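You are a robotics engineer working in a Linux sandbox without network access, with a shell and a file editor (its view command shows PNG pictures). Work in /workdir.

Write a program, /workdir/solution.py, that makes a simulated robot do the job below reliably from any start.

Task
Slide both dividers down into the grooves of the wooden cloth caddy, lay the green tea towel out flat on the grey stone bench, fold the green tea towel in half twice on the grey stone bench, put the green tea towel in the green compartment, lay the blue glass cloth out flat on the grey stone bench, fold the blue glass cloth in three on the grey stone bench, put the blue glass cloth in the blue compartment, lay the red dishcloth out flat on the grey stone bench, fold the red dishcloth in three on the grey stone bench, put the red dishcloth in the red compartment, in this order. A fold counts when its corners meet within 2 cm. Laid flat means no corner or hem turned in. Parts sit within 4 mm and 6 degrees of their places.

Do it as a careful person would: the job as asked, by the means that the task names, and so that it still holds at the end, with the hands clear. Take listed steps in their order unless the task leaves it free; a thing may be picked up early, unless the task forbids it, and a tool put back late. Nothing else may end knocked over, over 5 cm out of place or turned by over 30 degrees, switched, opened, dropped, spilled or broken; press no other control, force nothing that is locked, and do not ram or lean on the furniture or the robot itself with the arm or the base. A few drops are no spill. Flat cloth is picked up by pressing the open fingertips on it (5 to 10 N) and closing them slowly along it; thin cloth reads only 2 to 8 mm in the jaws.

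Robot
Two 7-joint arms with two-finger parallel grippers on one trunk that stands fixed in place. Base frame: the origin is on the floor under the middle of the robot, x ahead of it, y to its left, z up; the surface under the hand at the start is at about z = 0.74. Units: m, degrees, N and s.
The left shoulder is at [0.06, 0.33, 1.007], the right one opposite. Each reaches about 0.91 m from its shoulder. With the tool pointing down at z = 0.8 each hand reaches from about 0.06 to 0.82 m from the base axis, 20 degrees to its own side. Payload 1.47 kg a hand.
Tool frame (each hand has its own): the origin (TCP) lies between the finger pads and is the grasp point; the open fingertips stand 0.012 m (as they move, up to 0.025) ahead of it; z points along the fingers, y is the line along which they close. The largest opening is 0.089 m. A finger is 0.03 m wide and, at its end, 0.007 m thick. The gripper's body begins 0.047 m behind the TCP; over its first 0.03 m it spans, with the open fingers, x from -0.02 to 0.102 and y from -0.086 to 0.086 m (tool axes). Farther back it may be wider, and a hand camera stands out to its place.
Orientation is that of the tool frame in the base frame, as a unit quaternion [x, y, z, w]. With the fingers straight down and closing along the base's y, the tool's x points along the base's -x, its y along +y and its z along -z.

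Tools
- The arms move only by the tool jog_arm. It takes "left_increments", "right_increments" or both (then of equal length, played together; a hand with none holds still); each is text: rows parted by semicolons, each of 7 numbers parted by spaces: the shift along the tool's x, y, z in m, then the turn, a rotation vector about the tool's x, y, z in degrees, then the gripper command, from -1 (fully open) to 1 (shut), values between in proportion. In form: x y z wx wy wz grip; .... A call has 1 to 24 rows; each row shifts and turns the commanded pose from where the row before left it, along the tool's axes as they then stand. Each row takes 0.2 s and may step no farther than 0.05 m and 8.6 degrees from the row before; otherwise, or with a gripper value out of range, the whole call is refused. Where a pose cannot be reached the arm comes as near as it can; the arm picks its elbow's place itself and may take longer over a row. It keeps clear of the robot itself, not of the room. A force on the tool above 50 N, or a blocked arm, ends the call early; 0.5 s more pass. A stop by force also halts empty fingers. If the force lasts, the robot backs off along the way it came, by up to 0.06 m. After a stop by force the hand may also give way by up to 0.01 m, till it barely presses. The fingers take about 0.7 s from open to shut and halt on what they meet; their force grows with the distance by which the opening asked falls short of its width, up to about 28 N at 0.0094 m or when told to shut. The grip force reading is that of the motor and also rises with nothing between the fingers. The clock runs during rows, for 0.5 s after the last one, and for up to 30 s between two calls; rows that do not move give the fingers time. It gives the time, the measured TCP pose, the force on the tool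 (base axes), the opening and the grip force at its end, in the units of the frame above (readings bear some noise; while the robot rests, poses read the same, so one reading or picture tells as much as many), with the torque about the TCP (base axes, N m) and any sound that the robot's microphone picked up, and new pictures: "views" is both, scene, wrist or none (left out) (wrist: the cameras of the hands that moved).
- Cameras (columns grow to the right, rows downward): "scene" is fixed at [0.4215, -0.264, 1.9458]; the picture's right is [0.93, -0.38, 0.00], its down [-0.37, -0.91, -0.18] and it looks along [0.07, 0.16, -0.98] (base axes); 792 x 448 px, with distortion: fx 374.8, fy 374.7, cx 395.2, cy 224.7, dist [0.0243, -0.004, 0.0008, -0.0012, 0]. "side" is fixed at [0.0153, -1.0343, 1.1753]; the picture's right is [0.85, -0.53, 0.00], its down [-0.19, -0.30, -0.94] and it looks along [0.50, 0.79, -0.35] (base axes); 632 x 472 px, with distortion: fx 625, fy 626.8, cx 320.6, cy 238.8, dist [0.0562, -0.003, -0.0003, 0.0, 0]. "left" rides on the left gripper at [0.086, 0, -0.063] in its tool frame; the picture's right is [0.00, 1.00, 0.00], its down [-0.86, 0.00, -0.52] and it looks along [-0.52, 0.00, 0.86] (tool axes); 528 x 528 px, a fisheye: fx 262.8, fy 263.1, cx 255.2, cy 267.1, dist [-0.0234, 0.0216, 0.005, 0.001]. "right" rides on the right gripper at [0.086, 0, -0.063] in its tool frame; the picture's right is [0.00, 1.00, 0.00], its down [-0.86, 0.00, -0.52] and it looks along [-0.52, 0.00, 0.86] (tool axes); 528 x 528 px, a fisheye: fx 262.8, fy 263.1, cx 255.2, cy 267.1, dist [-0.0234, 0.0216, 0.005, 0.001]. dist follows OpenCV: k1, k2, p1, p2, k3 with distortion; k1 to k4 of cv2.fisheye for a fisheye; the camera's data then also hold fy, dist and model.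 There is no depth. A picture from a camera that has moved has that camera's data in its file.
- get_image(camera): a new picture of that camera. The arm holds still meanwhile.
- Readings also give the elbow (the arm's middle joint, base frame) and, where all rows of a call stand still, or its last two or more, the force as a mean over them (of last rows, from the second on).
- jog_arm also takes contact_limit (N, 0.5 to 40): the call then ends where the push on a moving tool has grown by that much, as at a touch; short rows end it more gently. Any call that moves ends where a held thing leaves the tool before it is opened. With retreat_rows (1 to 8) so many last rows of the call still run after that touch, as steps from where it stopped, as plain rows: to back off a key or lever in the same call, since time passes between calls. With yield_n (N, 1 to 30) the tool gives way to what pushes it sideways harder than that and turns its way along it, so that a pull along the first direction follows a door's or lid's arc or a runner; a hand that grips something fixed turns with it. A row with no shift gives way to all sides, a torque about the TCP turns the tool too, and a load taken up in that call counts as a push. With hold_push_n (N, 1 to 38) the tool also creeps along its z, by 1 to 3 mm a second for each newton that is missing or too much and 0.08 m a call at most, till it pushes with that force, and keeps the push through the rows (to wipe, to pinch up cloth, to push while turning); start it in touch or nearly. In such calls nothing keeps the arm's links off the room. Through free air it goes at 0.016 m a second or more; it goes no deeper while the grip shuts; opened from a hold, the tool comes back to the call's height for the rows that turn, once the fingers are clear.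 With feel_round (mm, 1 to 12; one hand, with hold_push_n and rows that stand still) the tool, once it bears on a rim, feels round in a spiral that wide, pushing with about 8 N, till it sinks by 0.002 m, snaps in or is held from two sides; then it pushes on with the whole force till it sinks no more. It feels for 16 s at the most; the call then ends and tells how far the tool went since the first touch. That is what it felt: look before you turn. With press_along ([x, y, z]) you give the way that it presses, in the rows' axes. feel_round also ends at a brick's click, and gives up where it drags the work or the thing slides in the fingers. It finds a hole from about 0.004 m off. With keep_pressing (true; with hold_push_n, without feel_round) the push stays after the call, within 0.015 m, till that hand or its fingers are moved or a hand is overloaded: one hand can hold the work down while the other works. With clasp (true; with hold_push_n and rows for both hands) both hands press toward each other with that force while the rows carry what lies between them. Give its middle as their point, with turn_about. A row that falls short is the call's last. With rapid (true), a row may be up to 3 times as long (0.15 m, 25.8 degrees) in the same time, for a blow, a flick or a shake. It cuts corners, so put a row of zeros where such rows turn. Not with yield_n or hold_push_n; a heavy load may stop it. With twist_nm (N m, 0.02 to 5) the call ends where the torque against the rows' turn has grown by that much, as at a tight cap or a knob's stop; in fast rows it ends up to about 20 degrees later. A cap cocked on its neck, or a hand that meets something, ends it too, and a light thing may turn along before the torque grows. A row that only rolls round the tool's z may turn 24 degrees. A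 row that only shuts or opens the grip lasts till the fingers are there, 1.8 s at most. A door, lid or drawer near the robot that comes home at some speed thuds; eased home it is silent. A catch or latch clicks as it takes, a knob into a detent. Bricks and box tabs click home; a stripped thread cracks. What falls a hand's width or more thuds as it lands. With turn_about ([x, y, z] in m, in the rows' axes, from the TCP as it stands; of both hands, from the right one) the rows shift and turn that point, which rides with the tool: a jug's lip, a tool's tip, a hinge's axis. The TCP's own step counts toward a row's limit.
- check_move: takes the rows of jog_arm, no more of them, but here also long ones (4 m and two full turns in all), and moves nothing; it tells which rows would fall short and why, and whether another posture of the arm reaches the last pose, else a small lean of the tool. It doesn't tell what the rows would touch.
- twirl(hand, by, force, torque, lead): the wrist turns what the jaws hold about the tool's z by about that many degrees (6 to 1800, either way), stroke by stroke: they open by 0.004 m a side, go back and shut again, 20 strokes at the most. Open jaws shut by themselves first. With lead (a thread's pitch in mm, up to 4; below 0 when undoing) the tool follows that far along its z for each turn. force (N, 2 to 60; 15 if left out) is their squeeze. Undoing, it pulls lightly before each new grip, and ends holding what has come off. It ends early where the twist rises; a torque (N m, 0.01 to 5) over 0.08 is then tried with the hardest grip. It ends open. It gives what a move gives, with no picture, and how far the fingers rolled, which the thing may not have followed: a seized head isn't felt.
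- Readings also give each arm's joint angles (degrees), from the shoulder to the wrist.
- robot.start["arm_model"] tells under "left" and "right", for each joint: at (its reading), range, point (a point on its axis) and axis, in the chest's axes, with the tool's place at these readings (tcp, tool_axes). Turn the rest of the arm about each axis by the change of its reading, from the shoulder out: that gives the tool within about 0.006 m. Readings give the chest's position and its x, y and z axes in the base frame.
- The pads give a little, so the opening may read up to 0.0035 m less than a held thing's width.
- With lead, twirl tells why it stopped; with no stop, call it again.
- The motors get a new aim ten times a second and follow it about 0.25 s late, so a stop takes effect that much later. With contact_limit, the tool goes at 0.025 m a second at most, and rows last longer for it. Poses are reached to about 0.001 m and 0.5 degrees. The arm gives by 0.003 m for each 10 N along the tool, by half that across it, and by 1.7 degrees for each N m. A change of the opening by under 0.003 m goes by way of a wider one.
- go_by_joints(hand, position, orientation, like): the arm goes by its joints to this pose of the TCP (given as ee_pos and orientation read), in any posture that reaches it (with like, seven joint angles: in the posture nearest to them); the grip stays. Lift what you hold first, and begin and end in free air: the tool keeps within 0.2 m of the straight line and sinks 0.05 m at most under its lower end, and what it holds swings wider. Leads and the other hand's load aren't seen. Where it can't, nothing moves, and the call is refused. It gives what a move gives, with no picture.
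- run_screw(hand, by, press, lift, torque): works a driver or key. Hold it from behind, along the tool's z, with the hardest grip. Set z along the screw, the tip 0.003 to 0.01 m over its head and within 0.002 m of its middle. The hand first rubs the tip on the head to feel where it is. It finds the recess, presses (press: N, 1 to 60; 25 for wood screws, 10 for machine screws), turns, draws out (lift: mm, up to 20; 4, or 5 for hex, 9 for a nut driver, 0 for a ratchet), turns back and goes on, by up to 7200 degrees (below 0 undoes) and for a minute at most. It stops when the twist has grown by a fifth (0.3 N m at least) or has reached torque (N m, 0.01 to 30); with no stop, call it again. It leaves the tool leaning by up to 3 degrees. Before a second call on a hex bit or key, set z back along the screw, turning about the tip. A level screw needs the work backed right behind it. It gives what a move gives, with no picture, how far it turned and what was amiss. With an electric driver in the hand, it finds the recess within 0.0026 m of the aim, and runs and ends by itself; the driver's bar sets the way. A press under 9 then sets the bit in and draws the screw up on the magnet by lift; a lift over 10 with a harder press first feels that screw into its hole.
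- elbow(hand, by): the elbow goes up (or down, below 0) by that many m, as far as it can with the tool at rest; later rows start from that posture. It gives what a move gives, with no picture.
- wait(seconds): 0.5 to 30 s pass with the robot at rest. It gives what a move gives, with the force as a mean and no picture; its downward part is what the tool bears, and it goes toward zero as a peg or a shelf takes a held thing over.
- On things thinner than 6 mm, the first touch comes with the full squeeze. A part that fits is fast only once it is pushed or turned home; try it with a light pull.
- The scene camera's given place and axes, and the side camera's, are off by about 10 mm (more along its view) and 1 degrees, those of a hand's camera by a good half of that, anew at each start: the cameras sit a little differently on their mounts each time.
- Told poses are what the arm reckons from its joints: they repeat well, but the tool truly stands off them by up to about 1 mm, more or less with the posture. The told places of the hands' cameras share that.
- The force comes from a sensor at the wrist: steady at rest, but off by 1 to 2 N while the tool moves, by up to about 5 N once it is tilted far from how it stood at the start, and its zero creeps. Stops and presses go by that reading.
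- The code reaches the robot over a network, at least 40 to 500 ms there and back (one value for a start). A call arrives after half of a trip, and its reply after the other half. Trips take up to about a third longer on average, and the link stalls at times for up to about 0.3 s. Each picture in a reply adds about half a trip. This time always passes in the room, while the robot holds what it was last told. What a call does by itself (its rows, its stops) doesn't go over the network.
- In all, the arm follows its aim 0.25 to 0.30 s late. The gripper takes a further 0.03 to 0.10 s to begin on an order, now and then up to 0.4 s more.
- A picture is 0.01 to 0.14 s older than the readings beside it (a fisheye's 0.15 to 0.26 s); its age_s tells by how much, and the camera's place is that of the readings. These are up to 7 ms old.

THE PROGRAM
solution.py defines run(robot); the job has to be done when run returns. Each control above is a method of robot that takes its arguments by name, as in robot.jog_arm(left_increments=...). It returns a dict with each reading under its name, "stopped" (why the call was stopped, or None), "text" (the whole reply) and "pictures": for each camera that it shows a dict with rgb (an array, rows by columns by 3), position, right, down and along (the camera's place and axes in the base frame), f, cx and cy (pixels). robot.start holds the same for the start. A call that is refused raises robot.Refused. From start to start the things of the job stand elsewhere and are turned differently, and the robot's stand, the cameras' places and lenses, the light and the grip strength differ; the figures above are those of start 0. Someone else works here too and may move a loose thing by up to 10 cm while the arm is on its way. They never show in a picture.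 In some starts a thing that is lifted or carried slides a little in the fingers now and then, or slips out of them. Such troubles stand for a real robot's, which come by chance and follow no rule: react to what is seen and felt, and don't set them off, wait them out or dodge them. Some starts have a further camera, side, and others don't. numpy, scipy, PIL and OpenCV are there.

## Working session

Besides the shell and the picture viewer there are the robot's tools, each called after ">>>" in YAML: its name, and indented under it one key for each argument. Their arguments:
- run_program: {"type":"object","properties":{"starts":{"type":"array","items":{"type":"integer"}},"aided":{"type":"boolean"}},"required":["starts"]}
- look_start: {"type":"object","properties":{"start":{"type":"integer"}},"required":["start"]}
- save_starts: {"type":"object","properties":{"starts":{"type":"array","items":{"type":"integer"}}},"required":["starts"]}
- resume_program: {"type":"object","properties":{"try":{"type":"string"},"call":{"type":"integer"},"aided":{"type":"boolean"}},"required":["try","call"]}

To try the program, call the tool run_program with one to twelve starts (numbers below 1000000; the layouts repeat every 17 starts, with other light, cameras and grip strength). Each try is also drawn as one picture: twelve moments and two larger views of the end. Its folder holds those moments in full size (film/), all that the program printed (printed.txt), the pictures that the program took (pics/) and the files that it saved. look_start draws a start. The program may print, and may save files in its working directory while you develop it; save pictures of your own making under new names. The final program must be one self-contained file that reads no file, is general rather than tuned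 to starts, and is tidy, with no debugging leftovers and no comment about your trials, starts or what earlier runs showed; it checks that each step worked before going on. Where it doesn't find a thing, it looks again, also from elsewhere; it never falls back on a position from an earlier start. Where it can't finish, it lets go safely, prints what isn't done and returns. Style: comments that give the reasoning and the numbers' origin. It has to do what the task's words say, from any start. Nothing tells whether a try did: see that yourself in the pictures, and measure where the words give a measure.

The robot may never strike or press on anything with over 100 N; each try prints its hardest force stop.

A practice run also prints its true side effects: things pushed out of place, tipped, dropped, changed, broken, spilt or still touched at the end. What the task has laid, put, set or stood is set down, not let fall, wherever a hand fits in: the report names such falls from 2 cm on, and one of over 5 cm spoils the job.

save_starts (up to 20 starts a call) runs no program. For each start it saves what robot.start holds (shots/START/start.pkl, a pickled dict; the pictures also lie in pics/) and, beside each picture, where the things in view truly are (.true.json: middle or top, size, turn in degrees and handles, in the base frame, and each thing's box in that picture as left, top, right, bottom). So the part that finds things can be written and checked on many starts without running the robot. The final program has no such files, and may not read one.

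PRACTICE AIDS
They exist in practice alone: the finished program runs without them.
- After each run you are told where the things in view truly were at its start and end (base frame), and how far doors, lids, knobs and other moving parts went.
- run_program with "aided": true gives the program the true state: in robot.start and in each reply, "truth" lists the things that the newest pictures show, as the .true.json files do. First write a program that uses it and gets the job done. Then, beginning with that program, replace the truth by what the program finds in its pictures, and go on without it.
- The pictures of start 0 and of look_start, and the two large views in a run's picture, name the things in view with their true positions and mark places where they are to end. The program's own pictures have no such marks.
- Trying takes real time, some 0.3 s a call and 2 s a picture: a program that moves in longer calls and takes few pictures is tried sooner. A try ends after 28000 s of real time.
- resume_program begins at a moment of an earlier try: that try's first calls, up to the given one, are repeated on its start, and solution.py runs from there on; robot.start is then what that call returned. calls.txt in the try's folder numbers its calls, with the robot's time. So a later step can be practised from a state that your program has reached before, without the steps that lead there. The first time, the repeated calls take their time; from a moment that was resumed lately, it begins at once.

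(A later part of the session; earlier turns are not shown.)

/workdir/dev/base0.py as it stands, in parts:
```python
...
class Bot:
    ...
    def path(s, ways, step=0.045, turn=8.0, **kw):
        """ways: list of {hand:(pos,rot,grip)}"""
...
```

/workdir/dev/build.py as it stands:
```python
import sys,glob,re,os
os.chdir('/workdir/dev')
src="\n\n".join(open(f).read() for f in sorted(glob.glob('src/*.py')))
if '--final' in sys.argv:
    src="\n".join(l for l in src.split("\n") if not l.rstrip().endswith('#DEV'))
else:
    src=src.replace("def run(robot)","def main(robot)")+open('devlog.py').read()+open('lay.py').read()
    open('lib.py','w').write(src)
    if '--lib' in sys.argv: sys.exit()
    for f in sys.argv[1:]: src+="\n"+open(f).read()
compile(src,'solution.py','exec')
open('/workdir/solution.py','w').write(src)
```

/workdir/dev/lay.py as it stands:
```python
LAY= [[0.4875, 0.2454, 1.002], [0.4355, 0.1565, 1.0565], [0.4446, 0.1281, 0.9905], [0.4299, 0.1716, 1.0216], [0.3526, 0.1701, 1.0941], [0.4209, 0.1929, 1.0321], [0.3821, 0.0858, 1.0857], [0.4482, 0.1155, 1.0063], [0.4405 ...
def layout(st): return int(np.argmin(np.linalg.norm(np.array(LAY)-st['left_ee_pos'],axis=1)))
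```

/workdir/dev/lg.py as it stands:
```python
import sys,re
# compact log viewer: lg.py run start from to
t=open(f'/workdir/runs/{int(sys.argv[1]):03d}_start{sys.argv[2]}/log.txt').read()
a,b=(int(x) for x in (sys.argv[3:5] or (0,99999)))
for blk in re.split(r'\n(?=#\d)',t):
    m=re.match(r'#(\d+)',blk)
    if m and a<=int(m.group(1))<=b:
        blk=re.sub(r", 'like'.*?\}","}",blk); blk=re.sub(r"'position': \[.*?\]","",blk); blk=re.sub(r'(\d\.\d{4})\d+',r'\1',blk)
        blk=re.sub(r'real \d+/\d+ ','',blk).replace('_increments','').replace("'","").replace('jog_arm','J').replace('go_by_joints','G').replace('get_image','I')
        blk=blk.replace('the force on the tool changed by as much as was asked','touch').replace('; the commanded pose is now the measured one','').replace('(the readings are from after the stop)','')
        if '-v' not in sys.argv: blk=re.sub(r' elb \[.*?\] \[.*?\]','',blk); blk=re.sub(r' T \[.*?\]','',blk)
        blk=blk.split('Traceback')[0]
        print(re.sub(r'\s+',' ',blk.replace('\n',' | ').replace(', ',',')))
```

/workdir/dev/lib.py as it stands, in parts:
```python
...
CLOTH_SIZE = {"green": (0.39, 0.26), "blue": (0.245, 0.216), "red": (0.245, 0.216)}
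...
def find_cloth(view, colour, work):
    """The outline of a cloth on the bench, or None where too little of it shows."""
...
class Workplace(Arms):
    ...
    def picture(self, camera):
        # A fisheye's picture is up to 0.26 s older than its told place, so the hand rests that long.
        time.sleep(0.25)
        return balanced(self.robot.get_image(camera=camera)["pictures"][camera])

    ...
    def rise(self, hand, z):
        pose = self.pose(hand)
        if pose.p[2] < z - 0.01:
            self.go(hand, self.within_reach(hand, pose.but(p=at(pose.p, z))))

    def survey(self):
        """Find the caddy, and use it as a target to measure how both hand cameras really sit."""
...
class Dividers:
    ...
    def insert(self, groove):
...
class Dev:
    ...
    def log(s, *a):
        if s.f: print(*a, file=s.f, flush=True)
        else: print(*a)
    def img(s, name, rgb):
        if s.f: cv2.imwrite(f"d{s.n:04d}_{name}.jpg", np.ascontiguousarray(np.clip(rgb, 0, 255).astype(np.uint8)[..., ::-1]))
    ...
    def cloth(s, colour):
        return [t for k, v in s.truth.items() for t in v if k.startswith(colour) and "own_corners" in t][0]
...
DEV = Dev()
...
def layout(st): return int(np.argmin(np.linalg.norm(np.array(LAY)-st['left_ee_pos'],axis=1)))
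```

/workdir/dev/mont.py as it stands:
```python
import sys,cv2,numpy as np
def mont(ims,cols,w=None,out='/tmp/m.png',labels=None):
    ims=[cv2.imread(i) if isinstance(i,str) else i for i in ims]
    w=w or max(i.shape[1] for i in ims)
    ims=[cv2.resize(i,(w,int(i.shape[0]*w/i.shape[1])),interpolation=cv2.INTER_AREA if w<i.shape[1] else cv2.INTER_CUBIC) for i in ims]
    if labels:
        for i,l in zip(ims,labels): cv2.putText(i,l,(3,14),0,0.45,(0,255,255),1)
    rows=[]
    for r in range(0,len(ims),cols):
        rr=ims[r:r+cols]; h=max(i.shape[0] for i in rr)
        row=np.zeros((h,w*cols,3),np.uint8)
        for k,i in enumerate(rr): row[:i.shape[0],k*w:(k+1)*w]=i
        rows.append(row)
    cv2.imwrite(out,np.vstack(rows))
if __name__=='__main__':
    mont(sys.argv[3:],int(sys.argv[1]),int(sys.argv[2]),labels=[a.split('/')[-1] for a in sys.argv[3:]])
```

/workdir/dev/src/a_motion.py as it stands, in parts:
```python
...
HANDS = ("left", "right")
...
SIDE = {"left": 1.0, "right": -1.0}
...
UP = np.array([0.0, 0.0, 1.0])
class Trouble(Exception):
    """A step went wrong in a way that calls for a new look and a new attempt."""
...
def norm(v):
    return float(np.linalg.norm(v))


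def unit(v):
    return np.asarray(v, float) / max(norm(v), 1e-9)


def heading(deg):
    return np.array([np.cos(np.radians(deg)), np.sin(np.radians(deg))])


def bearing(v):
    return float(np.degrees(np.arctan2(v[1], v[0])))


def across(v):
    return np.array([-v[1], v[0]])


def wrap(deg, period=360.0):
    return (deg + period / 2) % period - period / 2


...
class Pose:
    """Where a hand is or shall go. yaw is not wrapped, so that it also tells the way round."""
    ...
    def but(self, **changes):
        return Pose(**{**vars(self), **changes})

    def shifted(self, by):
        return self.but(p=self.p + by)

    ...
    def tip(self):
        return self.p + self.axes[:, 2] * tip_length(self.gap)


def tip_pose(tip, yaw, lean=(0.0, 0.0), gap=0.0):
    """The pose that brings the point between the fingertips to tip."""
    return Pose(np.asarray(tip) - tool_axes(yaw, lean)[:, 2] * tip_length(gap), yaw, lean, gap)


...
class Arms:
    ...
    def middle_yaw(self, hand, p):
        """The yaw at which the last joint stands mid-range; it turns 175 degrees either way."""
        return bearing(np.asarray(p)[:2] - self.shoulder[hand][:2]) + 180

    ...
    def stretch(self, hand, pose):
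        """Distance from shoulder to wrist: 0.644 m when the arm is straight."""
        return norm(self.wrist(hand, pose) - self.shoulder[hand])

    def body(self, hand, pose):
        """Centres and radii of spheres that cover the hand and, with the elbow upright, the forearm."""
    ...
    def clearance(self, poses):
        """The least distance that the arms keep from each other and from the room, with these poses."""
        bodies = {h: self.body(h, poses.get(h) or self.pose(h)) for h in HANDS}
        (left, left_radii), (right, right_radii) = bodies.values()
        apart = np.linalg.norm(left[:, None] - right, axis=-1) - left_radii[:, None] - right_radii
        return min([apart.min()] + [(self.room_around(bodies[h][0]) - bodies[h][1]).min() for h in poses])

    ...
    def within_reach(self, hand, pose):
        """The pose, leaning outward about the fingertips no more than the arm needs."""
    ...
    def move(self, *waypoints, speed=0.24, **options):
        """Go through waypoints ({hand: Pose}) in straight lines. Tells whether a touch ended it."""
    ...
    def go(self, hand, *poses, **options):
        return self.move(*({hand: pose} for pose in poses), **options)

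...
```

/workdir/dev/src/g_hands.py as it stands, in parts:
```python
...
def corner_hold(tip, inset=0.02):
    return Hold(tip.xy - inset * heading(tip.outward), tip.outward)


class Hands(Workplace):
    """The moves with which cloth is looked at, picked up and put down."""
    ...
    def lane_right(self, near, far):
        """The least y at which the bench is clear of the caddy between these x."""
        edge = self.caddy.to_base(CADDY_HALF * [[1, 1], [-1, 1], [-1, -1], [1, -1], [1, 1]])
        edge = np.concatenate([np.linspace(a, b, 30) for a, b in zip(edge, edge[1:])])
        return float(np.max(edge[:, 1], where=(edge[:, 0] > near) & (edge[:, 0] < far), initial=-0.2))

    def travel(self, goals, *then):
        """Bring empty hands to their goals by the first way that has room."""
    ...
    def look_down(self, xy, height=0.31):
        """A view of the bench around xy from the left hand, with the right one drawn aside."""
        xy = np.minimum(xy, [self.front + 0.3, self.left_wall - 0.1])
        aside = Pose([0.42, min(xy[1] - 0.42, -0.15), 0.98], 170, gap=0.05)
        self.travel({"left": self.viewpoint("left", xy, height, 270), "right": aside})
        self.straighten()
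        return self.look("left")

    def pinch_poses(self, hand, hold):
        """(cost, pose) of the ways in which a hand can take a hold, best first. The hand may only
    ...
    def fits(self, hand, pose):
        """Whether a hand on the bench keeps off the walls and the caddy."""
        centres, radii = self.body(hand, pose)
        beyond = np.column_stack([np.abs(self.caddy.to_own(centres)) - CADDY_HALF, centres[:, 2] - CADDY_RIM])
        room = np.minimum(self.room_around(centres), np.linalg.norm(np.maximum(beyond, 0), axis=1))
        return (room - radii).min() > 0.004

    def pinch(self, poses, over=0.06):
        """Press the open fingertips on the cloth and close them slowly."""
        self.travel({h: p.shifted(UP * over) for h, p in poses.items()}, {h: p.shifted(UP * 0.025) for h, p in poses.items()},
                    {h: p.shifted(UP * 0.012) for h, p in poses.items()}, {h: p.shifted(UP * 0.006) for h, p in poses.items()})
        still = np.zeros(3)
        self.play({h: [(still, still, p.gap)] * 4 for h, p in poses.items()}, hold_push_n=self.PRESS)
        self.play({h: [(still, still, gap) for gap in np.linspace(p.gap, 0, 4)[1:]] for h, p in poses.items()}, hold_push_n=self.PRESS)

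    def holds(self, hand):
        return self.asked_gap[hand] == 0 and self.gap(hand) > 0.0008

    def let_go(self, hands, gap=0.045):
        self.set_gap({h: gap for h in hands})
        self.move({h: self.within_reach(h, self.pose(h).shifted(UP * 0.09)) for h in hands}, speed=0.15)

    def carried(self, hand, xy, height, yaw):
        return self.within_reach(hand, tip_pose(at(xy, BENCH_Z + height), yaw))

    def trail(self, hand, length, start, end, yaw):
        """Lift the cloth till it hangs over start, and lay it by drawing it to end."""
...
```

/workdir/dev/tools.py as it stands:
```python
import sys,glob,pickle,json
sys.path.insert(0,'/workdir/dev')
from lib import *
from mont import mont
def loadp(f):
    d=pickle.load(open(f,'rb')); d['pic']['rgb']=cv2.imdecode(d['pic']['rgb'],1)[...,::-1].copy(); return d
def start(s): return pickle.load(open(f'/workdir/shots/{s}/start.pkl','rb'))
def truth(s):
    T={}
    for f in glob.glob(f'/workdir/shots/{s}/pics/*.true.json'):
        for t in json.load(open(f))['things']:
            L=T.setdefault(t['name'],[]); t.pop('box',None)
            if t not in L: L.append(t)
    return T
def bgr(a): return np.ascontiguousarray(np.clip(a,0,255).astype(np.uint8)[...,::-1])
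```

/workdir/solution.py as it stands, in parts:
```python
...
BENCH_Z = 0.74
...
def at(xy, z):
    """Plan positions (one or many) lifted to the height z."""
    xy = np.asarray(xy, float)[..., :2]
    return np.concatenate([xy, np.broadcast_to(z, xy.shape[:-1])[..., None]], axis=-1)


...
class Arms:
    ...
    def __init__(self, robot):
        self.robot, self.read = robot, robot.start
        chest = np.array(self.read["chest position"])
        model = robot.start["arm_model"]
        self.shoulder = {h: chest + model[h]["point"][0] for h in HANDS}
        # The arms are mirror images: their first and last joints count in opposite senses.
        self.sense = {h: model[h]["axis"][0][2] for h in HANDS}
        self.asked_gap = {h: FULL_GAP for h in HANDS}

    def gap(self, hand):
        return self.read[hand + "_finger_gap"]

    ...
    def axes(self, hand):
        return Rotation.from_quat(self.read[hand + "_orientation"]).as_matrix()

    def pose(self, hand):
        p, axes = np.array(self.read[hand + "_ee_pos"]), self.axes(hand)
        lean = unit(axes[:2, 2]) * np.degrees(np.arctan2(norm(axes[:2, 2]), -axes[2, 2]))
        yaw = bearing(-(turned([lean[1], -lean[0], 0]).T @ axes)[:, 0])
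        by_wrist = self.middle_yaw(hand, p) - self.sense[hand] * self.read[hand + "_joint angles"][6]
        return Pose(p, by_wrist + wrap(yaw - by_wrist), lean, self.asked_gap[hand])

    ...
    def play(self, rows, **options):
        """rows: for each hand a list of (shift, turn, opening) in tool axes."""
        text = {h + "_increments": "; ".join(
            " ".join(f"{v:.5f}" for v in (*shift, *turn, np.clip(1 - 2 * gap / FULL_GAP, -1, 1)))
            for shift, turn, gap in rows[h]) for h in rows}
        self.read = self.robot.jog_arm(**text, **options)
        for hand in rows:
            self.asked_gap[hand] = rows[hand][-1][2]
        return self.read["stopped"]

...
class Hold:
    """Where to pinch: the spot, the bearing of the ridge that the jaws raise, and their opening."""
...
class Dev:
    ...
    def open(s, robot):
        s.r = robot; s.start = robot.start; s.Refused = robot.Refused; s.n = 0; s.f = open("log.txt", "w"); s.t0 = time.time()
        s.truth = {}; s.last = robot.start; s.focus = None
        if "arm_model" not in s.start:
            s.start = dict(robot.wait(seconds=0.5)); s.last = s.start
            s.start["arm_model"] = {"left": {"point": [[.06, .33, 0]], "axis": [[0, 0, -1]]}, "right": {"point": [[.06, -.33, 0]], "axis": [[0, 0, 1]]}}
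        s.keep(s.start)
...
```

```bash
cd /workdir/runs; for d in 008_*; do echo == $d; grep -E "depth|TROUBLE|NO ROOM|REFUSED|seated" $d/log.txt | cut -c1-150; done
```

```text
== 008_start18
depth 0 0.0014 off [-0.0008 -0.0009] yaw err 0.01 tilt torque 0.04
depth 0.0015 0.0043 off [-0.0006  0.0001] yaw err 0.01 tilt torque 0.01
depth 0.0025 0.0059 off [ 0.0009 -0.0001] yaw err -0.41 tilt torque 0.03
depth 0.0035 0.0099 off [0.0003 0.0004] yaw err 0.33 tilt torque -0.02
depth 0.0045 0.0139 off [ 0.     -0.0006] yaw err 0.17 tilt torque 0.07
depth 0.0045 0.0188 off [0.0002 0.0006] yaw err 0.17 tilt torque 0.0
depth end 0.04579999999999995
seated? [0.001  0.0006]
seated? [0.0404 0.0093]
depth 0 0.0014 off [0.0004 0.    ] yaw err 0.02 tilt torque -0.16
depth 0.0015 0.0036 off [ 0.0001 -0.    ] yaw err -0.3 tilt torque 0.08
depth 0.0025 0.0051 off [ 0.0007 -0.0009] yaw err 0.11 tilt torque -0.0
depth 0.0035 0.0113 off [-0.0001  0.001 ] yaw err 0.02 tilt torque 0.04
depth 0.0045 0.0156 off [ 0.0003 -0.0006] yaw err 0.02 tilt torque -0.02
depth 0.0045 0.02 off [-0.0006  0.0006] yaw err 0.02 tilt torque 0.04
depth end 0.044199999999999906
seated? [0.001  0.0005]
seated? [-0.0014 -0.0001]
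== 008_start19
depth 0 0.0009 off [-0.0002 -0.0001] yaw err 0.16 tilt torque -0.16
depth 0.0015 0.0014 off [-0.0006  0.0002] yaw err 0.24 tilt torque 0.13
depth 0.0025 0.0009 off [0.0006 0.0002] yaw err 0.16 tilt torque 0.18
depth 0.0035 0.0054 off [-0.0003 -0.0006] yaw err -0.25 tilt torque -0.08
depth 0.0045 0.0103 off [ 0.0002 -0.0005] yaw err -0.25 tilt torque -0.04
depth 0.0045 0.0166 off [-0.0001  0.0004] yaw err 0.16 tilt torque -0.07
depth end 0.04289999999999994
seated? [0.0004 0.0006]
seated? [-0.036   0.0106]
depth 0 0.0014 off [-0.0005  0.0011] yaw err -0.18 tilt torque -0.08
depth 0.0015 0.0039 off [ 0.0001 -0.0004] yaw err 0.39 tilt torque 0.25
depth 0.0025 0.008 off [-0.0001 -0.0001] yaw err -0.18 tilt torque -0.01
depth 0.0035 0.0138 off [-0.0001 -0.0002] yaw err -0.18 tilt torque -0.05
depth 0.0045 0.0191 off [0.0003 0.0001] yaw err 0.06 tilt torque -0.04
depth 0.0045 0.0252 off [ 0.0007 -0.0005] yaw err -0.02 tilt torque -0.08
depth end 0.04589999999999994
seated? [-0.0006  0.0005]
seated? [-0.      0.0008]
== 008_start20
depth 0 0.0004 off [0.0006 0.0003] yaw err -0.24 tilt torque 0.21
depth 0.0015 0.0001 off [ 0.0005 -0.0003] yaw err 0.33 tilt torque 0.22
depth 0.0025 0.0026 off [0.0001 0.0003] yaw err -0.08 tilt torque 0.04
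depth 0.0035 0.0067 off [-0.0006 -0.0011] yaw err -0.08 tilt torque 0.03
depth 0.0045 0.0109 off [-0.0001  0.0008] yaw err 0.17 tilt torque 0.02
depth 0.0045 0.0163 off [ 0.0003 -0.0003] yaw err -0.24 tilt torque 0.03
depth end 0.04479999999999995
seated? [0.0014 0.0011]
seated? [0.0334 0.0103]
TROUBLE stopped in row 1 (right hand): the held thing left the tool; the commanded pose is now the measured one
seated? [0.0026 0.0013]
seated? None
TROUBLE no divider stands in the tray
seated? [0.0024 0.0013]
seated? None
TROUBLE no divider stands in the tray
seated? [0.0026 0.0011]
seated? None
TROUBLE no divider stands in the tray
seated? [0.003  0.0011]
seated? None
TROUBLE no divider stands in the tray
seated? [0.002  0.0011]
seated? None
TROUBLE no divider stands in the tray
seated? [0.0024 0.0013]
seated? None
TROUBLE no divider stands in the tray
seated? [0.002 0.001]
seated? None
== 008_start21
depth 0 0.0019 off [-0.0005  0.0004] yaw err -0.27 tilt torque -0.01
depth 0.0015 0.0062 off [-0.0003 -0.0002] yaw err -0.59 tilt torque -0.23
depth 0.0025 0.0095 off [ 0.0003 -0.0002] yaw err 0.3 tilt torque -0.0
depth 0.0035 0.0138 off [ 0.0007 -0.0002] yaw err -0.18 tilt torque -0.01
depth 0.0045 0.0203 off [-0.0002  0.0001] yaw err 0.3 tilt torque -0.05
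depth 0.0045 0.0258 off [-0.0002  0.0003] yaw err 0.3 tilt torque -0.02
depth end 0.04619999999999991
seated? [-0.001   0.0007]
seated? [-0.029   0.0098]
depth 0 0.0012 off [-0.0002  0.0001] yaw err 0.34 tilt torque 0.02
depth 0.0015 0.0044 off [0.0002 0.0006] yaw err -0.15 tilt torque 0.21
depth 0.0025 0.0039 off [ 0.0007 -0.0008] yaw err 0.01 tilt torque 0.27
depth 0.0035 0.0082 off [ 0.0001 -0.0001] yaw err -0.15 tilt torque 0.04
depth 0.0045 0.0135 off [-0.0003  0.    ] yaw err 0.17 tilt torque 0.01
depth 0.0045 0.02 off [-0.0005  0.0005] yaw err 0.17 tilt torque 0.05
depth end 0.04479999999999995
seated? [-0.002  -0.0004]
seated? [-0.001   0.0004]
== 008_start22
depth 0 0.0008 off [ 0.0004 -0.0004] yaw err 0.24 tilt torque -0.05
depth 0.0015 0.0062 off [-0.0001 -0.0003] yaw err 0.08 tilt torque -0.01
depth 0.0025 0.012 off [0.0001 0.0005] yaw err 0.08 tilt torque -0.05
depth 0.0035 0.0167 off [-0.0006 -0.    ] yaw err 0.08 tilt torque -0.04
depth 0.0045 0.0215 off [ 0.0004 -0.0006] yaw err -0.08 tilt torque -0.06
depth 0.0045 0.026 off [0.0001 0.0001] yaw err -0.02 tilt torque -0.01
depth end 0.045599999999999974
seated? [-0.     0.001]
seated? [0.0268 0.0129]
depth 0 0.0009 off [0.0003 0.0006] yaw err -0.19 tilt torque 0.01
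depth 0.0015 0.0069 off [-0.0002 -0.0007] yaw err -0.19 tilt torque 0.01
depth 0.0025 0.0129 off [0.0004 0.0003] yaw err 0.06 tilt torque -0.05
depth 0.0035 0.0174 off [-0.0005 -0.0002] yaw err 0.06 tilt torque -0.02
depth 0.0045 0.0231 off [ 0.0008 -0.0006] yaw err 0.06 tilt torque 0.01
depth 0.0045 0.0284 off [-0.0008  0.0007] yaw err 0.13 tilt torque -0.02
depth end 0.04479999999999995
seated? [0.0004 0.0006]
seated? [0.     0.0004]
== 008_start24
TROUBLE stopped in row 1 (right hand): the held thing left the tool; the commanded pose is now the measured one
seated? [ 0.0306 -0.0034]
seated? [-0.0376  0.0109]
depth 0 -0.0028 off [ 0.0004 -0.0006] yaw err 0.04 tilt torque -0.28
depth 0.0015 -0.0002 off [-0.0002  0.0005] yaw err 0.2 tilt torque -0.05
depth 0.0025 0.0059 off [0.0001 0.0006] yaw err 0.04 tilt torque 0.01
depth 0.0035 0.0118 off [-0.0003 -0.0002] yaw err 0.04 tilt torque -0.0
depth 0.0045 0.0151 off [0.0004 0.0003] yaw err 0.04 tilt torque -0.06
depth 0.0045 0.0192 off [-0.0005 -0.0003] yaw err 0.04 tilt torque -0.03
depth end 0.04189999999999994
TROUBLE the divider does not enter its grooves
    DEV.log("TROUBLE", trouble); assert not self.holding()  #DEV
```

```bash
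cd /workdir/dev; python3 lg.py 8 24 28 37 -v | cut -c1-330; echo; python3 lg.py 8 20 52 60 -v | cut -c1-330; python3 - <<'E'
from tools import *
ims=[]
for s,lo in ((24,30),(20,54)):
    fs=[f for f in sorted(glob.glob(f'../runs/008_start{s}/p*_right.pkl')) if int(f.split('/')[-1][1:5])>lo][:2]; print(fs)
    ims+=[bgr(loadp(f)['pic']['rgb']) for f in fs]
mont(ims,4,450)
E
```

```text
#28 J {right: 4} sim 50.5 | r [0.4191,-0.5391,0.8229] F [0.2,-0.2,0.3] T [0.02,0.02,0.0] gap 0.03 0.0 elb [ 0.12 -0.37 1.3 ] [-29 4 -1 139 0 37 -25]
#29 J {right: 1,contact_limit: 4} sim 52.9 | r [0.4193,-0.5394,0.7831] F [0.3,0.1,0.2] T [-0.02,0.05,0.0] gap 0.03 0.1 elb [ 0.15 -0.38 1.29] [-30 10 -1 140 1 30 -26]
#30 J {right: 1} sim 54.3 | r [0.4192,-0.5393,0.7832] F [0.2,0.2,0.3] T [0.01,0.04,0.03] gap 0.0049 21.6 elb [ 0.15 -0.38 1.29] [-30 10 -1 140 1 30 -25]
#31 J {right: 4} sim 55.9 | r [0.4193,-0.5388,0.8432] F [0.0,-0.2,-0.4] T [0.04,0.01,-0.01] gap 0.0049 21.0 elb [ 0.11 -0.36 1.3 ] [-29 1 -1 138 0 41 -25]
#32 J {right: 12} sim 59.1 | r [0.4954,-0.214,0.8407] F [0.2,-0.1,0.2] T [0.02,0.03,0.01] gap 0.0 18.0 elb [ 0.15 -0.32 1.29] [ -5 8 20 131 -4 42 -55]
#33 I {camera: right} sim 59.1 | spot caddy [ 0.5241 -0.2231] 73.1144 0.81 | fit caddy [ 0.5253 -0.2227 73.2042 -0.0027 -0.0037 -0.007 -0.1424 -0.2488 -0.2734] n [ 40. 136.] median miss 0.186
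#34 J {right: 1} sim 61.0 STOP stopped in row 1 (right hand): the held thing left the tool | r [0.4955,-0.2142,0.8409] F [0.1,0.1,-0.2] T [-0.01,0.03,0.02] gap 0.0 18.3 elb [ 0.15 -0.32 1.29] [ -5 8 20 131 -4 42 -55] | TROUBLE stopped in row 1 (right hand): the held thing left the tool
#35 J {right: 1} sim 62.0 | r [0.4947,-0.2148,0.8601] F [0.3,-0.2,0.2] T [0.04,0.04,0.02] gap 0.0 17.8 elb [ 0.14 -0.32 1.29] [ -5 5 20 130 -3 45 -56]
#36 J {right: 4} sim 63.6 | r [0.5416,-0.27,1.0] F [0.0,-0.2,0.3] T [0.03,0.02,0.0] gap 0.0889 0.0 elb [ 0.12 -0.32 1.3 ] [ -9 2 16 109 -1 69 -66]
#37 I {camera: right} sim 63.6 | spot caddy [ 0.5253 -0.2227] 73.2042 0.92 | fit caddy [ 0.5246 -0.2237 73.1456 -0.0027 -0.0037 -0.007 -0.1424 -0.2488 -0.2734] n [100. 219.] median miss 0.19 | fit divider [ 0.5075 -0.1866] 68.23 ends -0.1154 0.1175 | seated? [ 0.0306 -0.0034] | fit divider [ 0.5877 -0.2821] 73.99 ends -0.1689 0.

#52 J {right: 1,contact_limit: 4} sim 88.2 | r [0.5048,-0.5913,0.783] F [-0.1,0.0,0.5] T [0.01,-0.02,0.0] gap 0.0304 0.1 elb [ 0.21 -0.41 1.25] [-30 24 -1 118 0 38 -25]
#53 J {right: 1} sim 89.5 | r [0.5044,-0.5914,0.7829] F [-0.5,-0.4,0.4] T [0.0,-0.08,0.03] gap 0.0048 26.5 elb [ 0.21 -0.41 1.25] [-30 24 -1 118 0 38 -25]
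#54 J {right: 4} sim 91.0 | r [0.5043,-0.5912,0.8435] F [-0.1,-0.4,-0.2] T [0.05,-0.02,-0.01] gap 0.0048 26.2 elb [ 0.18 -0.4 1.27] [-29 18 -1 116 0 46 -25]
#55 J {right: 12} sim 94.0 | r [0.4471,-0.2504,0.8443] F [-0.2,0.0,0.2] T [0.01,-0.03,-0.01] gap 0.0 21.0 elb [ 0.1 -0.32 1.3 ] [ -9 -3 20 142 2 40 -70]
#56 I {camera: right} sim 94.0 | spot caddy [ 0.5356 -0.2661] 260.1259 0.62 | fit caddy [ 0.5351 -0.2667 259.8033 -0.0001 -0.0023 0.004 0.2499 0.1877 0.1011] n [28. 83.] median miss 0.243
#57 J {right: 1} sim 95.6 STOP stopped in row 1 (right hand): the held thing left the tool | r [0.447,-0.2512,0.8442] F [0.1,0.0,-0.5] T [0.0,0.03,-0.01] gap 0.0 20.7 elb [ 0.1 -0.32 1.3 ] [ -9 -3 20 143 2 40 -70] | TROUBLE stopped in row 1 (right hand): the held thing left the tool
#58 J {right: 1} sim 96.5 | r [0.4474,-0.2508,0.86] F [-0.4,-0.1,0.5] T [0.02,-0.06,-0.01] gap 0.0 21.4 elb [ 0.09 -0.32 1.3 ] [ -8 -5 20 142 3 43 -70]
#59 J {right: 4} sim 98.0 | r [0.4996,-0.3027,1.0001] F [-0.2,-0.3,0.1] T [0.05,-0.05,0.0] gap 0.0888 0.1 elb [ 0.08 -0.32 1.3 ] [-12 -7 14 119 2 68 -78]
#60 I {camera: right} sim 98.0 | spot caddy [ 0.5351 -0.2667] 259.8032 0.84 | fit caddy [ 0.5351 -0.2656 259.8269 -0.0001 -0.0023 0.004 0.2499 0.1877 0.1011] n [ 95. 153.] median miss 0.266 | fit divider [ 0.5659 -0.2738] 259.99 ends -0.1439 0.1410 | seated? [0.0026 0.0013] | seated? None
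['../runs/008_start24/p0033_right.pkl', '../runs/008_start24/p0037_right.pkl']
['../runs/008_start20/p0056_right.pkl', '../runs/008_start20/p0060_right.pkl']
```

View /tmp/m.png

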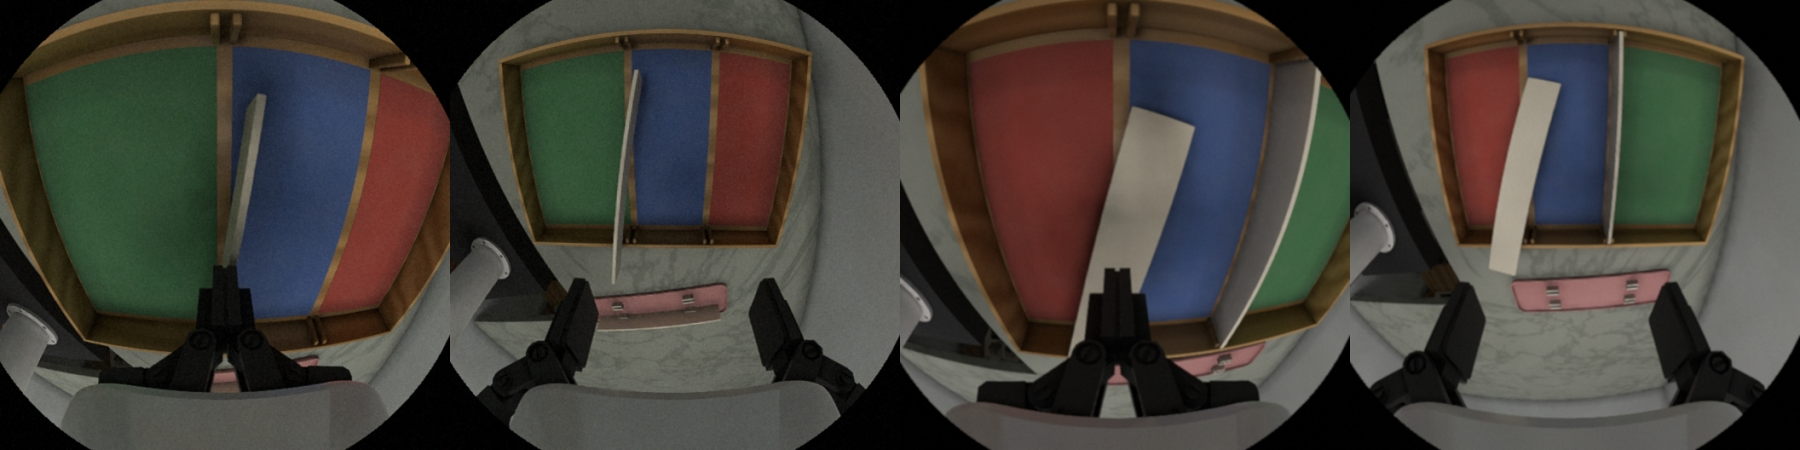

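```bash
cd /workdir/dev
cat > src/h_cloth.py <<'E'
# ---------------------------------------------------------------- one cloth

class Cloth:
    def __init__(self, work, colour):
        self.work, self.colour = work, colour
        self.long, self.short = CLOTH_SIZE[colour]
        self.diagonal = float(np.hypot(self.long, self.short))
        self.place = np.array([work.front + 0.28, 0.27])

    def see(self):
        w = self.work
        view = w.look_down(self.place)
        outline = find_cloth(view, self.colour, w)
        if outline is None:
            raise Trouble("the cloth was not found")
        self.place = outline.centre
        return outline

    def single_plan(self, tips, hands):
        w = self.work
        plans = [(cost * 0.15 - tip.trust + 0.1 * hands.index(hand), hand, pose, tip) for tip in tips for hand in hands
                 if tip.xy[0] > w.front + 0.015 and corner_hold(tip).xy[0] > w.front + 0.025
                 for cost, pose in w.pinch_poses(hand, corner_hold(tip))[:1]]
        return min(plans, key=lambda plan: plan[0])[1:] if plans else None

    def lay_by_one(self, hand, pose, tip, start=None, end=None):
        w = self.work
        w.pinch({hand: pose})
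        length = self.diagonal - 0.015
        if start is None:
            y = max(w.lane_right(0, 1) + 0.15, 0.1)
            run = min(length * 1.1 + 0.05, w.back - 0.07 - w.front - 0.02)
            aside = min(np.sqrt((length * 1.1 + 0.05) ** 2 - run ** 2), w.left_wall - 0.16 - y) if hand == "left" else 0.0
            start, end = np.array([w.front + 0.02, y]), np.array([w.front + 0.02 + run, y + aside])
        yaw = min(w.yaws(hand, (start + end) / 2, pose.yaw + bearing(end - start) - tip.outward, 360, -6), key=lambda y: abs(y - pose.yaw))
        yaw = np.clip(yaw, max(w.middle_yaw(hand, p) for p in (start, end)) - 160, min(w.middle_yaw(hand, p) for p in (start, end)) + 160)
        while not w.fits(hand, w.carried(hand, end, 0.012, yaw).but(gap=0.045)):
            end = end - 0.01 * unit(end - start)
        w.trail(hand, length, start, end, yaw)
        self.place = (start + end) / 2

    def pair_plan(self, holds, turns=None):
        """The cheapest poses for {hand: Hold} that leave room between the hands."""
        w = self.work
        options = {h: [(c, p) for c, p in w.pinch_poses(h, holds[h]) if turns is None or turns(h, p)][:25] for h in HANDS}
        pairs = sorted(((a + b, {"left": p, "right": q}) for a, p in options["left"] for b, q in options["right"]), key=lambda x: x[0])
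        return next(((cost, poses) for cost, poses in pairs[:150] if w.clearance(poses) > 0.004), None)

    def lay_by_two(self, poses, tips):
        w = self.work
        w.pinch(poses)
        line = tips["left"].xy - tips["right"].xy
        way = np.sign(sum(heading(t.outward) @ -across(unit(line)) for t in tips.values()))
        y_right = max(w.lane_right(0, w.front + 0.4) + 0.05, -0.08)
        x0 = w.front + (0.02 if way > 0 else self.short + 0.09)
        middle = np.array([x0, y_right + self.long / 2 - 0.015])
        yaws = {}
        for h in HANDS:
            turn = 90 - bearing(line)
            turn = wrap(turn) + wrap(bearing([way, SIDE[h]]) - tips[h].outward - turn)
            ends = [w.middle_yaw(h, [x, middle[1] + SIDE[h] * s]) for x in (w.front + 0.03, w.front + 0.4) for s in (0.1, self.long / 2)]
            yaws[h] = np.clip(poses[h].yaw + turn, max(ends) - 165, min(ends) + 165)

        def both(centre, span, height):
            return {h: w.carried(h, centre + [0, SIDE[h] * span / 2], height, yaws[h]) for h in HANDS}

        span = max(norm(poses["left"].tip - poses["right"].tip) - 0.01, self.short - 0.05)
        lifted = {h: w.within_reach(h, w.pose(h).shifted(UP * 0.12)) for h in HANDS}
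        hang = self.short + 0.01
        w.move(lifted, w.spread_out(both(middle, span, hang)), speed=0.18)
        if all(w.holds(h) for h in HANDS):
            w.move(w.spread_out(both(middle, self.long - 0.02, hang)), contact_limit=3)
        span = norm(w.pose("left").tip - w.pose("right").tip)
        DEV.log("SPAN", round(span, 3), "way", way, yaws)  #DEV
        w.picture("scene")  #DEV
        if span < (self.short + self.long) / 2 - 0.03:
            hang = self.long + 0.01
            middle = np.array([w.front + (0.02 if way > 0 else min(hang + 0.08, 0.45)), y_right + span / 2])
            w.move(w.spread_out(both(middle, span - 0.004, hang)), speed=0.12)
        run = min(hang + 0.04, 0.42)
        w.move(*(w.spread_out(both(middle + [way * d, 0], span - 0.004, z)) for d, z in ((0.05, hang - 0.04), (run - 0.02, 0.03), (run, 0.006))), speed=0.15)
        w.let_go(HANDS)
        self.place = middle + [way * run / 2, 0]
E
cat >> src/g_hands.py <<'E'

    def spread_out(self, poses):
        """The poses with the wrists leaning apart as far as the hands need to clear each other."""
        inward = unit((poses["right"].p - poses["left"].p)[:2])
        for degrees in range(0, 31, 5):
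            option = {h: self.within_reach(h, tip_pose(p.tip, p.yaw, p.lean + inward * SIDE[h] * degrees, p.gap)) for h, p in poses.items()}
            if self.clearance(option) > 0.008:
                return option
        return poses
E
cat > e5.py <<'E'
def draw(o,extra=()):
    im=np.ascontiguousarray(np.clip(o.rgb*1.2,0,255).astype(np.uint8)); P=lambda p:tuple(int(v) for v in ((np.array(p)[:2]-o.grid.low)/o.grid.cell)[::-1])
    for p in o.rim[::4]: cv2.circle(im,P(p),0,(255,255,0))
    for t in o.tips: cv2.line(im,P(t.xy),P(t.xy+0.015*heading(t.outward)),(255,0,255) if t.trust>0.5 else (0,0,0),1)
    for c in DEV.cloth(o.colour)["own_corners"]: cv2.circle(im,P(c),3,(0,255,255),1)
    for p in extra: cv2.circle(im,P(p),6,(255,128,0),2)
    DEV.img(o.colour,im)
def label(o):
    C=np.array(DEV.cloth(o.colour)["own_corners"]); e=o.view.position
    S=e[:2]+(C[:,:2]-e[:2])*((e[2]-0.743)/(e[2]-C[:,2]))[:,None]
    for t in o.tips:
        d=np.linalg.norm(S-t.xy,axis=1); t.id=int(d.argmin()) if d.min()<0.013 else None
        t.trust=(1.0 if t.id is not None else 0)+norm(t.xy-o.centre)*1.5-t.angle/600
def park(w,colour,k):
    c=Cloth(w,colour); DEV.focus=colour
    for _ in range(3):
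        o=c.see(); label(o); plan=c.single_plan(o.tips,["right"])
        try:
            if plan:
                draw(o,[plan[2].xy]); w.travel({"left":Pose([0.68 if colour!="green" else 0.4,w.left_wall-0.14,1.08],250,gap=.05) if 0 else w.aside_left()})
                w.pinch({"right":plan[1]}); L=c.diagonal+0.05; p=w.pose("right"); spot=np.array([w.front+0.14,-0.80-0.2*k])
                w.go("right",w.carried("right",p.tip[:2]+[0,-0.03],L*0.7,p.yaw),w.carried("right",[w.front+0.14,0.05],L,200),w.carried("right",spot,L,150),w.carried("right",spot+[0.05,0],0.04,150)); w.let_go(["right"]); w.rise("right",1.0); return
            plan=c.single_plan(o.tips,["left"]); draw(o,[plan[2].xy]); c.lay_by_one(*plan)
        except Trouble as t: DEV.log("TROUBLE",t); w.drop()
def flatten(w,c):
    for it in range(7):
        o=c.see(); label(o); T=DEV.cloth(c.colour)
        DEV.log("STATE",c.colour,it,"area",round(o.area/c.long/c.short,2),"open",T["lies_open"],[t.id for t in o.tips])
        good=[t for t in o.tips if t.id is not None]
        C=np.array(T["own_corners"])[:,:2]; sides=[C[(i+1)%4]-C[i] for i in range(4)]
        flat=len(good)==4 and T["lies_open"]>0.93
        if flat: DEV.log("SIDES",[round(norm(s),3) for s in sides])
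        if flat and abs(wrap(bearing(max(sides,key=norm))-90,180))<25: draw(o); return o
        plans=[]
        for a in good:
            for b in good:
                if (a.id-b.id)%2==1 and abs(wrap(bearing(a.xy-b.xy)-106))<100:
                    p=c.pair_plan({"left":corner_hold(a),"right":corner_hold(b)})
                    if p: plans.append((p[0]-(100 if flat else 3)*norm(a.xy-b.xy),p[1],{"left":a,"right":b}))
        try:
            if plans:
                _,poses,tips=min(plans,key=lambda p:p[0]); draw(o,[t.xy for t in tips.values()]); DEV.log("TWO",{h:(p.yaw,p.lean) for h,p in poses.items()}); c.lay_by_two(poses,tips)
            else:
                plan=c.single_plan(o.tips,["left"]); draw(o,[plan[2].xy]); DEV.log("ONE",plan[1].yaw,plan[1].lean); c.lay_by_one(*plan)
        except Trouble as t: DEV.log("TROUBLE",t); w.drop()
def drop(w):
    hs=[h for h in HANDS if w.holds(h)]
    if hs: w.move({h:w.pose(h).shifted(UP*(0.76-w.pose(h).tip[2])) for h in hs}); w.let_go(hs)
Hands.drop=drop
Hands.aside_left=lambda w: Pose([0.36,w.left_wall-0.13,1.3],180,gap=.05)
def main(robot):
    L=layout(robot.start); w=Hands(robot); w.survey()
    colour=["green","blue","red"][L%3]
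    for k,other in enumerate(c for c in ("blue","red","green") if c!=colour): park(w,other,k)
    DEV.focus=colour; c=Cloth(w,colour); o=flatten(w,c)
E
python3 build.py e5.py; python3 - <<'E'
import sys; sys.path.insert(0,'/workdir/dev')
from tools import *
class R: start=start(0)
w=Hands(R); w.front,w.back,w.left_wall=.28,.844,.494
for lp in (Pose([0.36,0.36,1.3],180,gap=.05),Pose([0.55,0.36,1.45],180,(60,0),gap=.05),Pose([0.6,0.36,1.35],180,(45,0),gap=.05),Pose([0.7,0.36,1.15],180,(20,0),gap=.05)):
  print(w.stretch('left',lp), w.body('left',lp)[0][-1], [round(w.clearance({'left':lp,'right':w.carried('right',xy,h,230)}),3) for xy in ([.3,.3],[.5,.3]) for h in (0,.25,.37)])
E
```

```text
0.5851872239961609 [0.0326 0.3274 1.3037] [np.float64(0.062), np.float64(0.028), np.float64(0.039), np.float64(0.062), np.float64(0.062), np.float64(0.062)]
0.5551200400813364 [0.0157 0.3253 1.3016] [np.float64(0.062), np.float64(0.062), np.float64(0.041), np.float64(0.062), np.float64(0.062), np.float64(0.062)]
0.5595575910533849 [0.0635 0.3304 1.305 ] [np.float64(0.062), np.float64(0.043), np.float64(0.005), np.float64(0.062), np.float64(0.062), np.float64(0.062)]
0.5975164067706031 [0.2052 0.3379 1.2671] [np.float64(0.062), np.float64(-0.054), np.float64(-0.028), np.float64(0.062), np.float64(0.043), np.float64(0.034)]
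```

```bash
cd /workdir/dev && sed -i 's/w.left_wall-0.13,1.3\],180/w.left_wall-0.13,1.3],255/' e5.py && cat >> e5.py <<'E'
    if o is not None: folds(w,c,(L//3)%3)
def corners(c):
    """true corners: near-right, far-right, far-left, near-left"""
    C=np.array(DEV.cloth(c.colour)["own_corners"])[:,:2]
    order=sorted(range(4),key=lambda i:bearing(C[i]-C.mean(axis=0))); return order,C[order]
def fold_hold(corner,go,inward,V):
    if V==0: return Hold(corner+0.014*(go+inward),bearing(go+inward),0.05,22)
    if V==1: return Hold(corner+0.008*go+0.025*inward,bearing(go),0.04,22)
    if V==2: return Hold(corner+0.012*go+0.016*inward,bearing(inward),0.045,22)
def arc(w,targets,end_height):
    now={h:w.pose(h) for h in targets}; way=[]
    for a in np.linspace(0,np.pi,9)[1:]:
        f=(1-np.cos(a))/2
        P={h:w.within_reach(h,tip_pose(at(p.tip[:2]+f*targets[h],BENCH_Z+0.004+f*end_height+0.35*norm(targets[h])*np.sin(a)),p.yaw,p.lean*(1-f))) for h,p in now.items()}
        way.append(w.spread_out(P) if len(P)==2 else P)
    w.move(*way,speed=0.12)
    for h in targets: w.picture(h)
    w.let_go(list(targets),0.03)
def fold2h(w,c,R,Lc,toR,toL,V):
    holds={"right":fold_hold(R,unit(toR-R),unit(Lc-R),V),"left":fold_hold(Lc,unit(toL-Lc),unit(R-Lc),V)}
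    cost,poses=c.pair_plan(holds); DEV.log("FOLD",V,{h:(p.yaw,p.lean) for h,p in poses.items()})
    w.pinch(poses)
    for h in HANDS: w.picture(h)
    arc(w,{"right":(toR-R)-0.02*unit(toR-R),"left":(toL-Lc)-0.02*unit(toL-Lc)},0.008)
def report(c,order,pairs):
    draw(c.see()); C=np.array(DEV.cloth(c.colour)["own_corners"])[order]
    DEV.log("RESULT",c.colour,[((C[i]-(C[j] if np.isscalar(j) else at(j,.74)))*1000).round().astype(int).tolist() for i,j in pairs])
def folds(w,c,V):
    order,(NR,FR,FL,NL)=corners(c)
    if c.colour=="green":
        fold2h(w,c,FR,FL,NR,NL,V); report(c,order,[(1,0),(2,3),(0,NR),(3,NL)])
        go=unit(NR-NL); m=NL+0.25*(FL-NL)
        hold=Hold(m+0.012*go,bearing(across(go)),0.05,0) if V!=1 else Hold(m+0.01*go,bearing(go),0.05,0)
        w.pinch({"left":w.pinch_poses("left",hold)[0][1]}); w.picture("left")
        arc(w,{"left":NR-NL-0.02*go},0.012); report(c,order,[(1,0),(2,0),(3,0),(0,NR)])
    else:
        a,b=FR+(NR-FR)*2/3,FL+(NL-FL)*2/3
        fold2h(w,c,FR,FL,a,b,V); report(c,order,[(1,a),(2,b),(0,NR),(3,NL)])
        a2,b2=NR+(FR-NR)*2/3,NL+(FL-NL)*2/3
        fold2h(w,c,NR,NL,a2,b2,V); report(c,order,[(1,a),(2,b),(0,a2),(3,b2)])
E
cat > fake.py <<'E'
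"""kinematic stand-in to catch python errors: python3 fake.py RUN START  (replays pictures of a real try in order, then repeats the last one per camera)"""
import sys,glob,pickle,os,cv2,numpy as np,runpy,json
from scipy.spatial.transform import Rotation as Ro
class Refused(Exception): pass
class Fake:
    Refused=Refused
    def __init__(s,run,st):
        d=f'/workdir/runs/{int(run):03d}_start{st}'
        s.start=pickle.load(open(f'/workdir/shots/{int(st)%17}/start.pkl','rb')); s.r={k:v for k,v in s.start.items() if k not in('pictures',)}; s.r['text']=''; s.r['stopped']=None
        s.q={c:[f for f in sorted(glob.glob(d+f'/p*_{c}.pkl')) if 'p0000' not in f or c=='scene'] for c in('left','right','scene')}
        s.first={c:v[0] for c,v in s.q.items()}; s.n=0
    def get_image(s,camera):
        f=s.q[camera].pop(0) if s.q[camera] else s.first[camera]
        d=pickle.load(open(f,'rb')); d['pic']['rgb']=cv2.imdecode(d['pic']['rgb'],1)[...,::-1].copy()
        return {'pictures':{camera:d['pic']},'truth':[t for v in d['truth'].values() for t in v],'text':'','stopped':None}
    def put(s,h,p,R,q7=None):
        sh=np.array([.06,.33 if h=='left' else -.33]); sg=s.start['arm_model'][h]['axis'][0][2]
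        z=R[:,2]; ax=np.cross([0,0,-1],z); n=np.linalg.norm(ax); R0=Ro.from_rotvec(ax/max(n,1e-9)*np.arctan2(n,-z[2])).as_matrix().T@R
        v=sg*(np.degrees(np.arctan2(*(p[:2]-sh)[::-1]))+180-np.degrees(np.arctan2(-R0[1,0],-R0[0,0])))
        J=list(s.r[h+'_joint angles']); ref=J[6] if q7 is None else q7; J[6]=ref+(v-ref+180)%360-180
        if abs(J[6])>175: print('joint7',h,J[6])
        s.r.update({h+'_ee_pos':p.round(4).tolist(),h+'_orientation':Ro.from_matrix(R).as_quat().tolist(),h+'_joint angles':J})
    def go_by_joints(s,hand,position,orientation,like): s.put(hand,np.array(position),Ro.from_quat(orientation).as_matrix(),like[6]); return dict(s.r)
    def wait(s,seconds): return dict(s.r)
    def jog_arm(s,**kw):
        s.n+=1; assert s.n<600
        for h in('left','right'):
            if h+'_increments' in kw:
                p=np.array(s.r[h+'_ee_pos']); R=Ro.from_quat(s.r[h+'_orientation']).as_matrix(); rows=kw[h+'_increments'].split(';'); assert len(rows)<=24
                for row in rows:
                    v=np.array(row.split(),float); k=3 if kw.get('rapid') else 1; assert np.linalg.norm(v[:3])<=.05*k and np.linalg.norm(v[3:6])<=8.6*k,v
                    p=p+R@v[:3]; R=R@Ro.from_rotvec(v[3:6],degrees=True).as_matrix(); s.put(h,p,R)
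                s.r[h+'_finger_gap']=max(0.003,(1-v[6])*.0445)
        return dict(s.r)
if __name__=='__main__':
    os.makedirs('/tmp/fk',exist_ok=True); os.chdir('/tmp/fk'); os.system('rm -f /tmp/fk/*')
    import time; time.sleep=lambda t:0
    runpy.run_path('/workdir/solution.py')['run'](Fake(*sys.argv[1:3]))
E
python3 build.py e5.py && time python3 fake.py 8 20; grep -vE "^(#|      )" /tmp/fk/log.txt | cut -c1-200 | tail -30
```

```text
fit caddy [  0.5392  -0.271  260.435   -0.0135  -0.0027  -0.0098  -0.1753   0.7752   0.464 ] n [ 60. 360.] median miss 0.365
bench 0.2280000000000001 0.7770000000000006 0.5300000000000006
STATE green 0 area 0.21 open 0.21 [None, 1, None, None, None, 3, 0]
TWO {'left': (118.71063716835008, array([-0.,  0.])), 'right': (260.3818871310104, array([ 6.6832, 39.4377]))}
NO ROOM 8 20 -0.008 {'l': (array([0.578 , 0.2488, 1.035 ]), 113, array([0., 0.])), 'r': (array([0.578 , 0.0388, 1.035 ]), 180, array([0., 0.]))}
TROUBLE there is no room for that move
STATE green 1 area 0.21 open 0.21 [None, 1, None, None, None, 3, 0]
TWO {'left': (118.71063716835008, array([-0.,  0.])), 'right': (260.3818871310104, array([ 6.6832, 39.4377]))}
NO ROOM 8 20 -0.008 {'l': (array([0.578 , 0.2488, 1.035 ]), 113, array([0., 0.])), 'r': (array([0.578 , 0.0388, 1.035 ]), 180, array([0., 0.]))}
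TROUBLE there is no room for that move
STATE green 2 area 0.21 open 0.21 [None, 1, None, None, None, 3, 0]
TWO {'left': (118.71063716835008, array([-0.,  0.])), 'right': (260.3818871310104, array([ 6.6832, 39.4377]))}
NO ROOM 8 20 -0.008 {'l': (array([0.578 , 0.2488, 1.035 ]), 113, array([0., 0.])), 'r': (array([0.578 , 0.0388, 1.035 ]), 180, array([0., 0.]))}
TROUBLE there is no room for that move
STATE green 3 area 0.21 open 0.21 [None, 1, None, None, None, 3, 0]
TWO {'left': (118.71063716835008, array([-0.,  0.])), 'right': (260.3818871310104, array([ 6.6832, 39.4377]))}
NO ROOM 8 20 -0.008 {'l': (array([0.578 , 0.2488, 1.035 ]), 113, array([0., 0.])), 'r': (array([0.578 , 0.0388, 1.035 ]), 180, array([0., 0.]))}
TROUBLE there is no room for that move
STATE green 4 area 0.21 open 0.21 [None, 1, None, None, None, 3, 0]
TWO {'left': (118.71063716835008, array([-0.,  0.])), 'right': (260.3818871310104, array([ 6.6832, 39.4377]))}
NO ROOM 8 20 -0.008 {'l': (array([0.578 , 0.2488, 1.035 ]), 113, array([0., 0.])), 'r': (array([0.578 , 0.0388, 1.035 ]), 180, array([0., 0.]))}
TROUBLE there is no room for that move
STATE green 5 area 0.21 open 0.21 [None, 1, None, None, None, 3, 0]
TWO {'left': (118.71063716835008, array([-0.,  0.])), 'right': (260.3818871310104, array([ 6.6832, 39.4377]))}
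NO ROOM 8 20 -0.008 {'l': (array([0.578 , 0.2488, 1.035 ]), 113, array([0., 0.])), 'r': (array([0.578 , 0.0388, 1.035 ]), 180, array([0., 0.]))}
TROUBLE there is no room for that move
STATE green 6 area 0.21 open 0.21 [None, 1, None, None, None, 3, 0]
TWO {'left': (118.71063716835008, array([-0.,  0.])), 'right': (260.3818871310104, array([ 6.6832, 39.4377]))}
NO ROOM 8 20 -0.008 {'l': (array([0.578 , 0.2488, 1.035 ]), 113, array([0., 0.])), 'r': (array([0.578 , 0.0388, 1.035 ]), 180, array([0., 0.]))}
TROUBLE there is no room for that move
real	0m3.200s
user	0m3.322s
sys	0m0.068s
```

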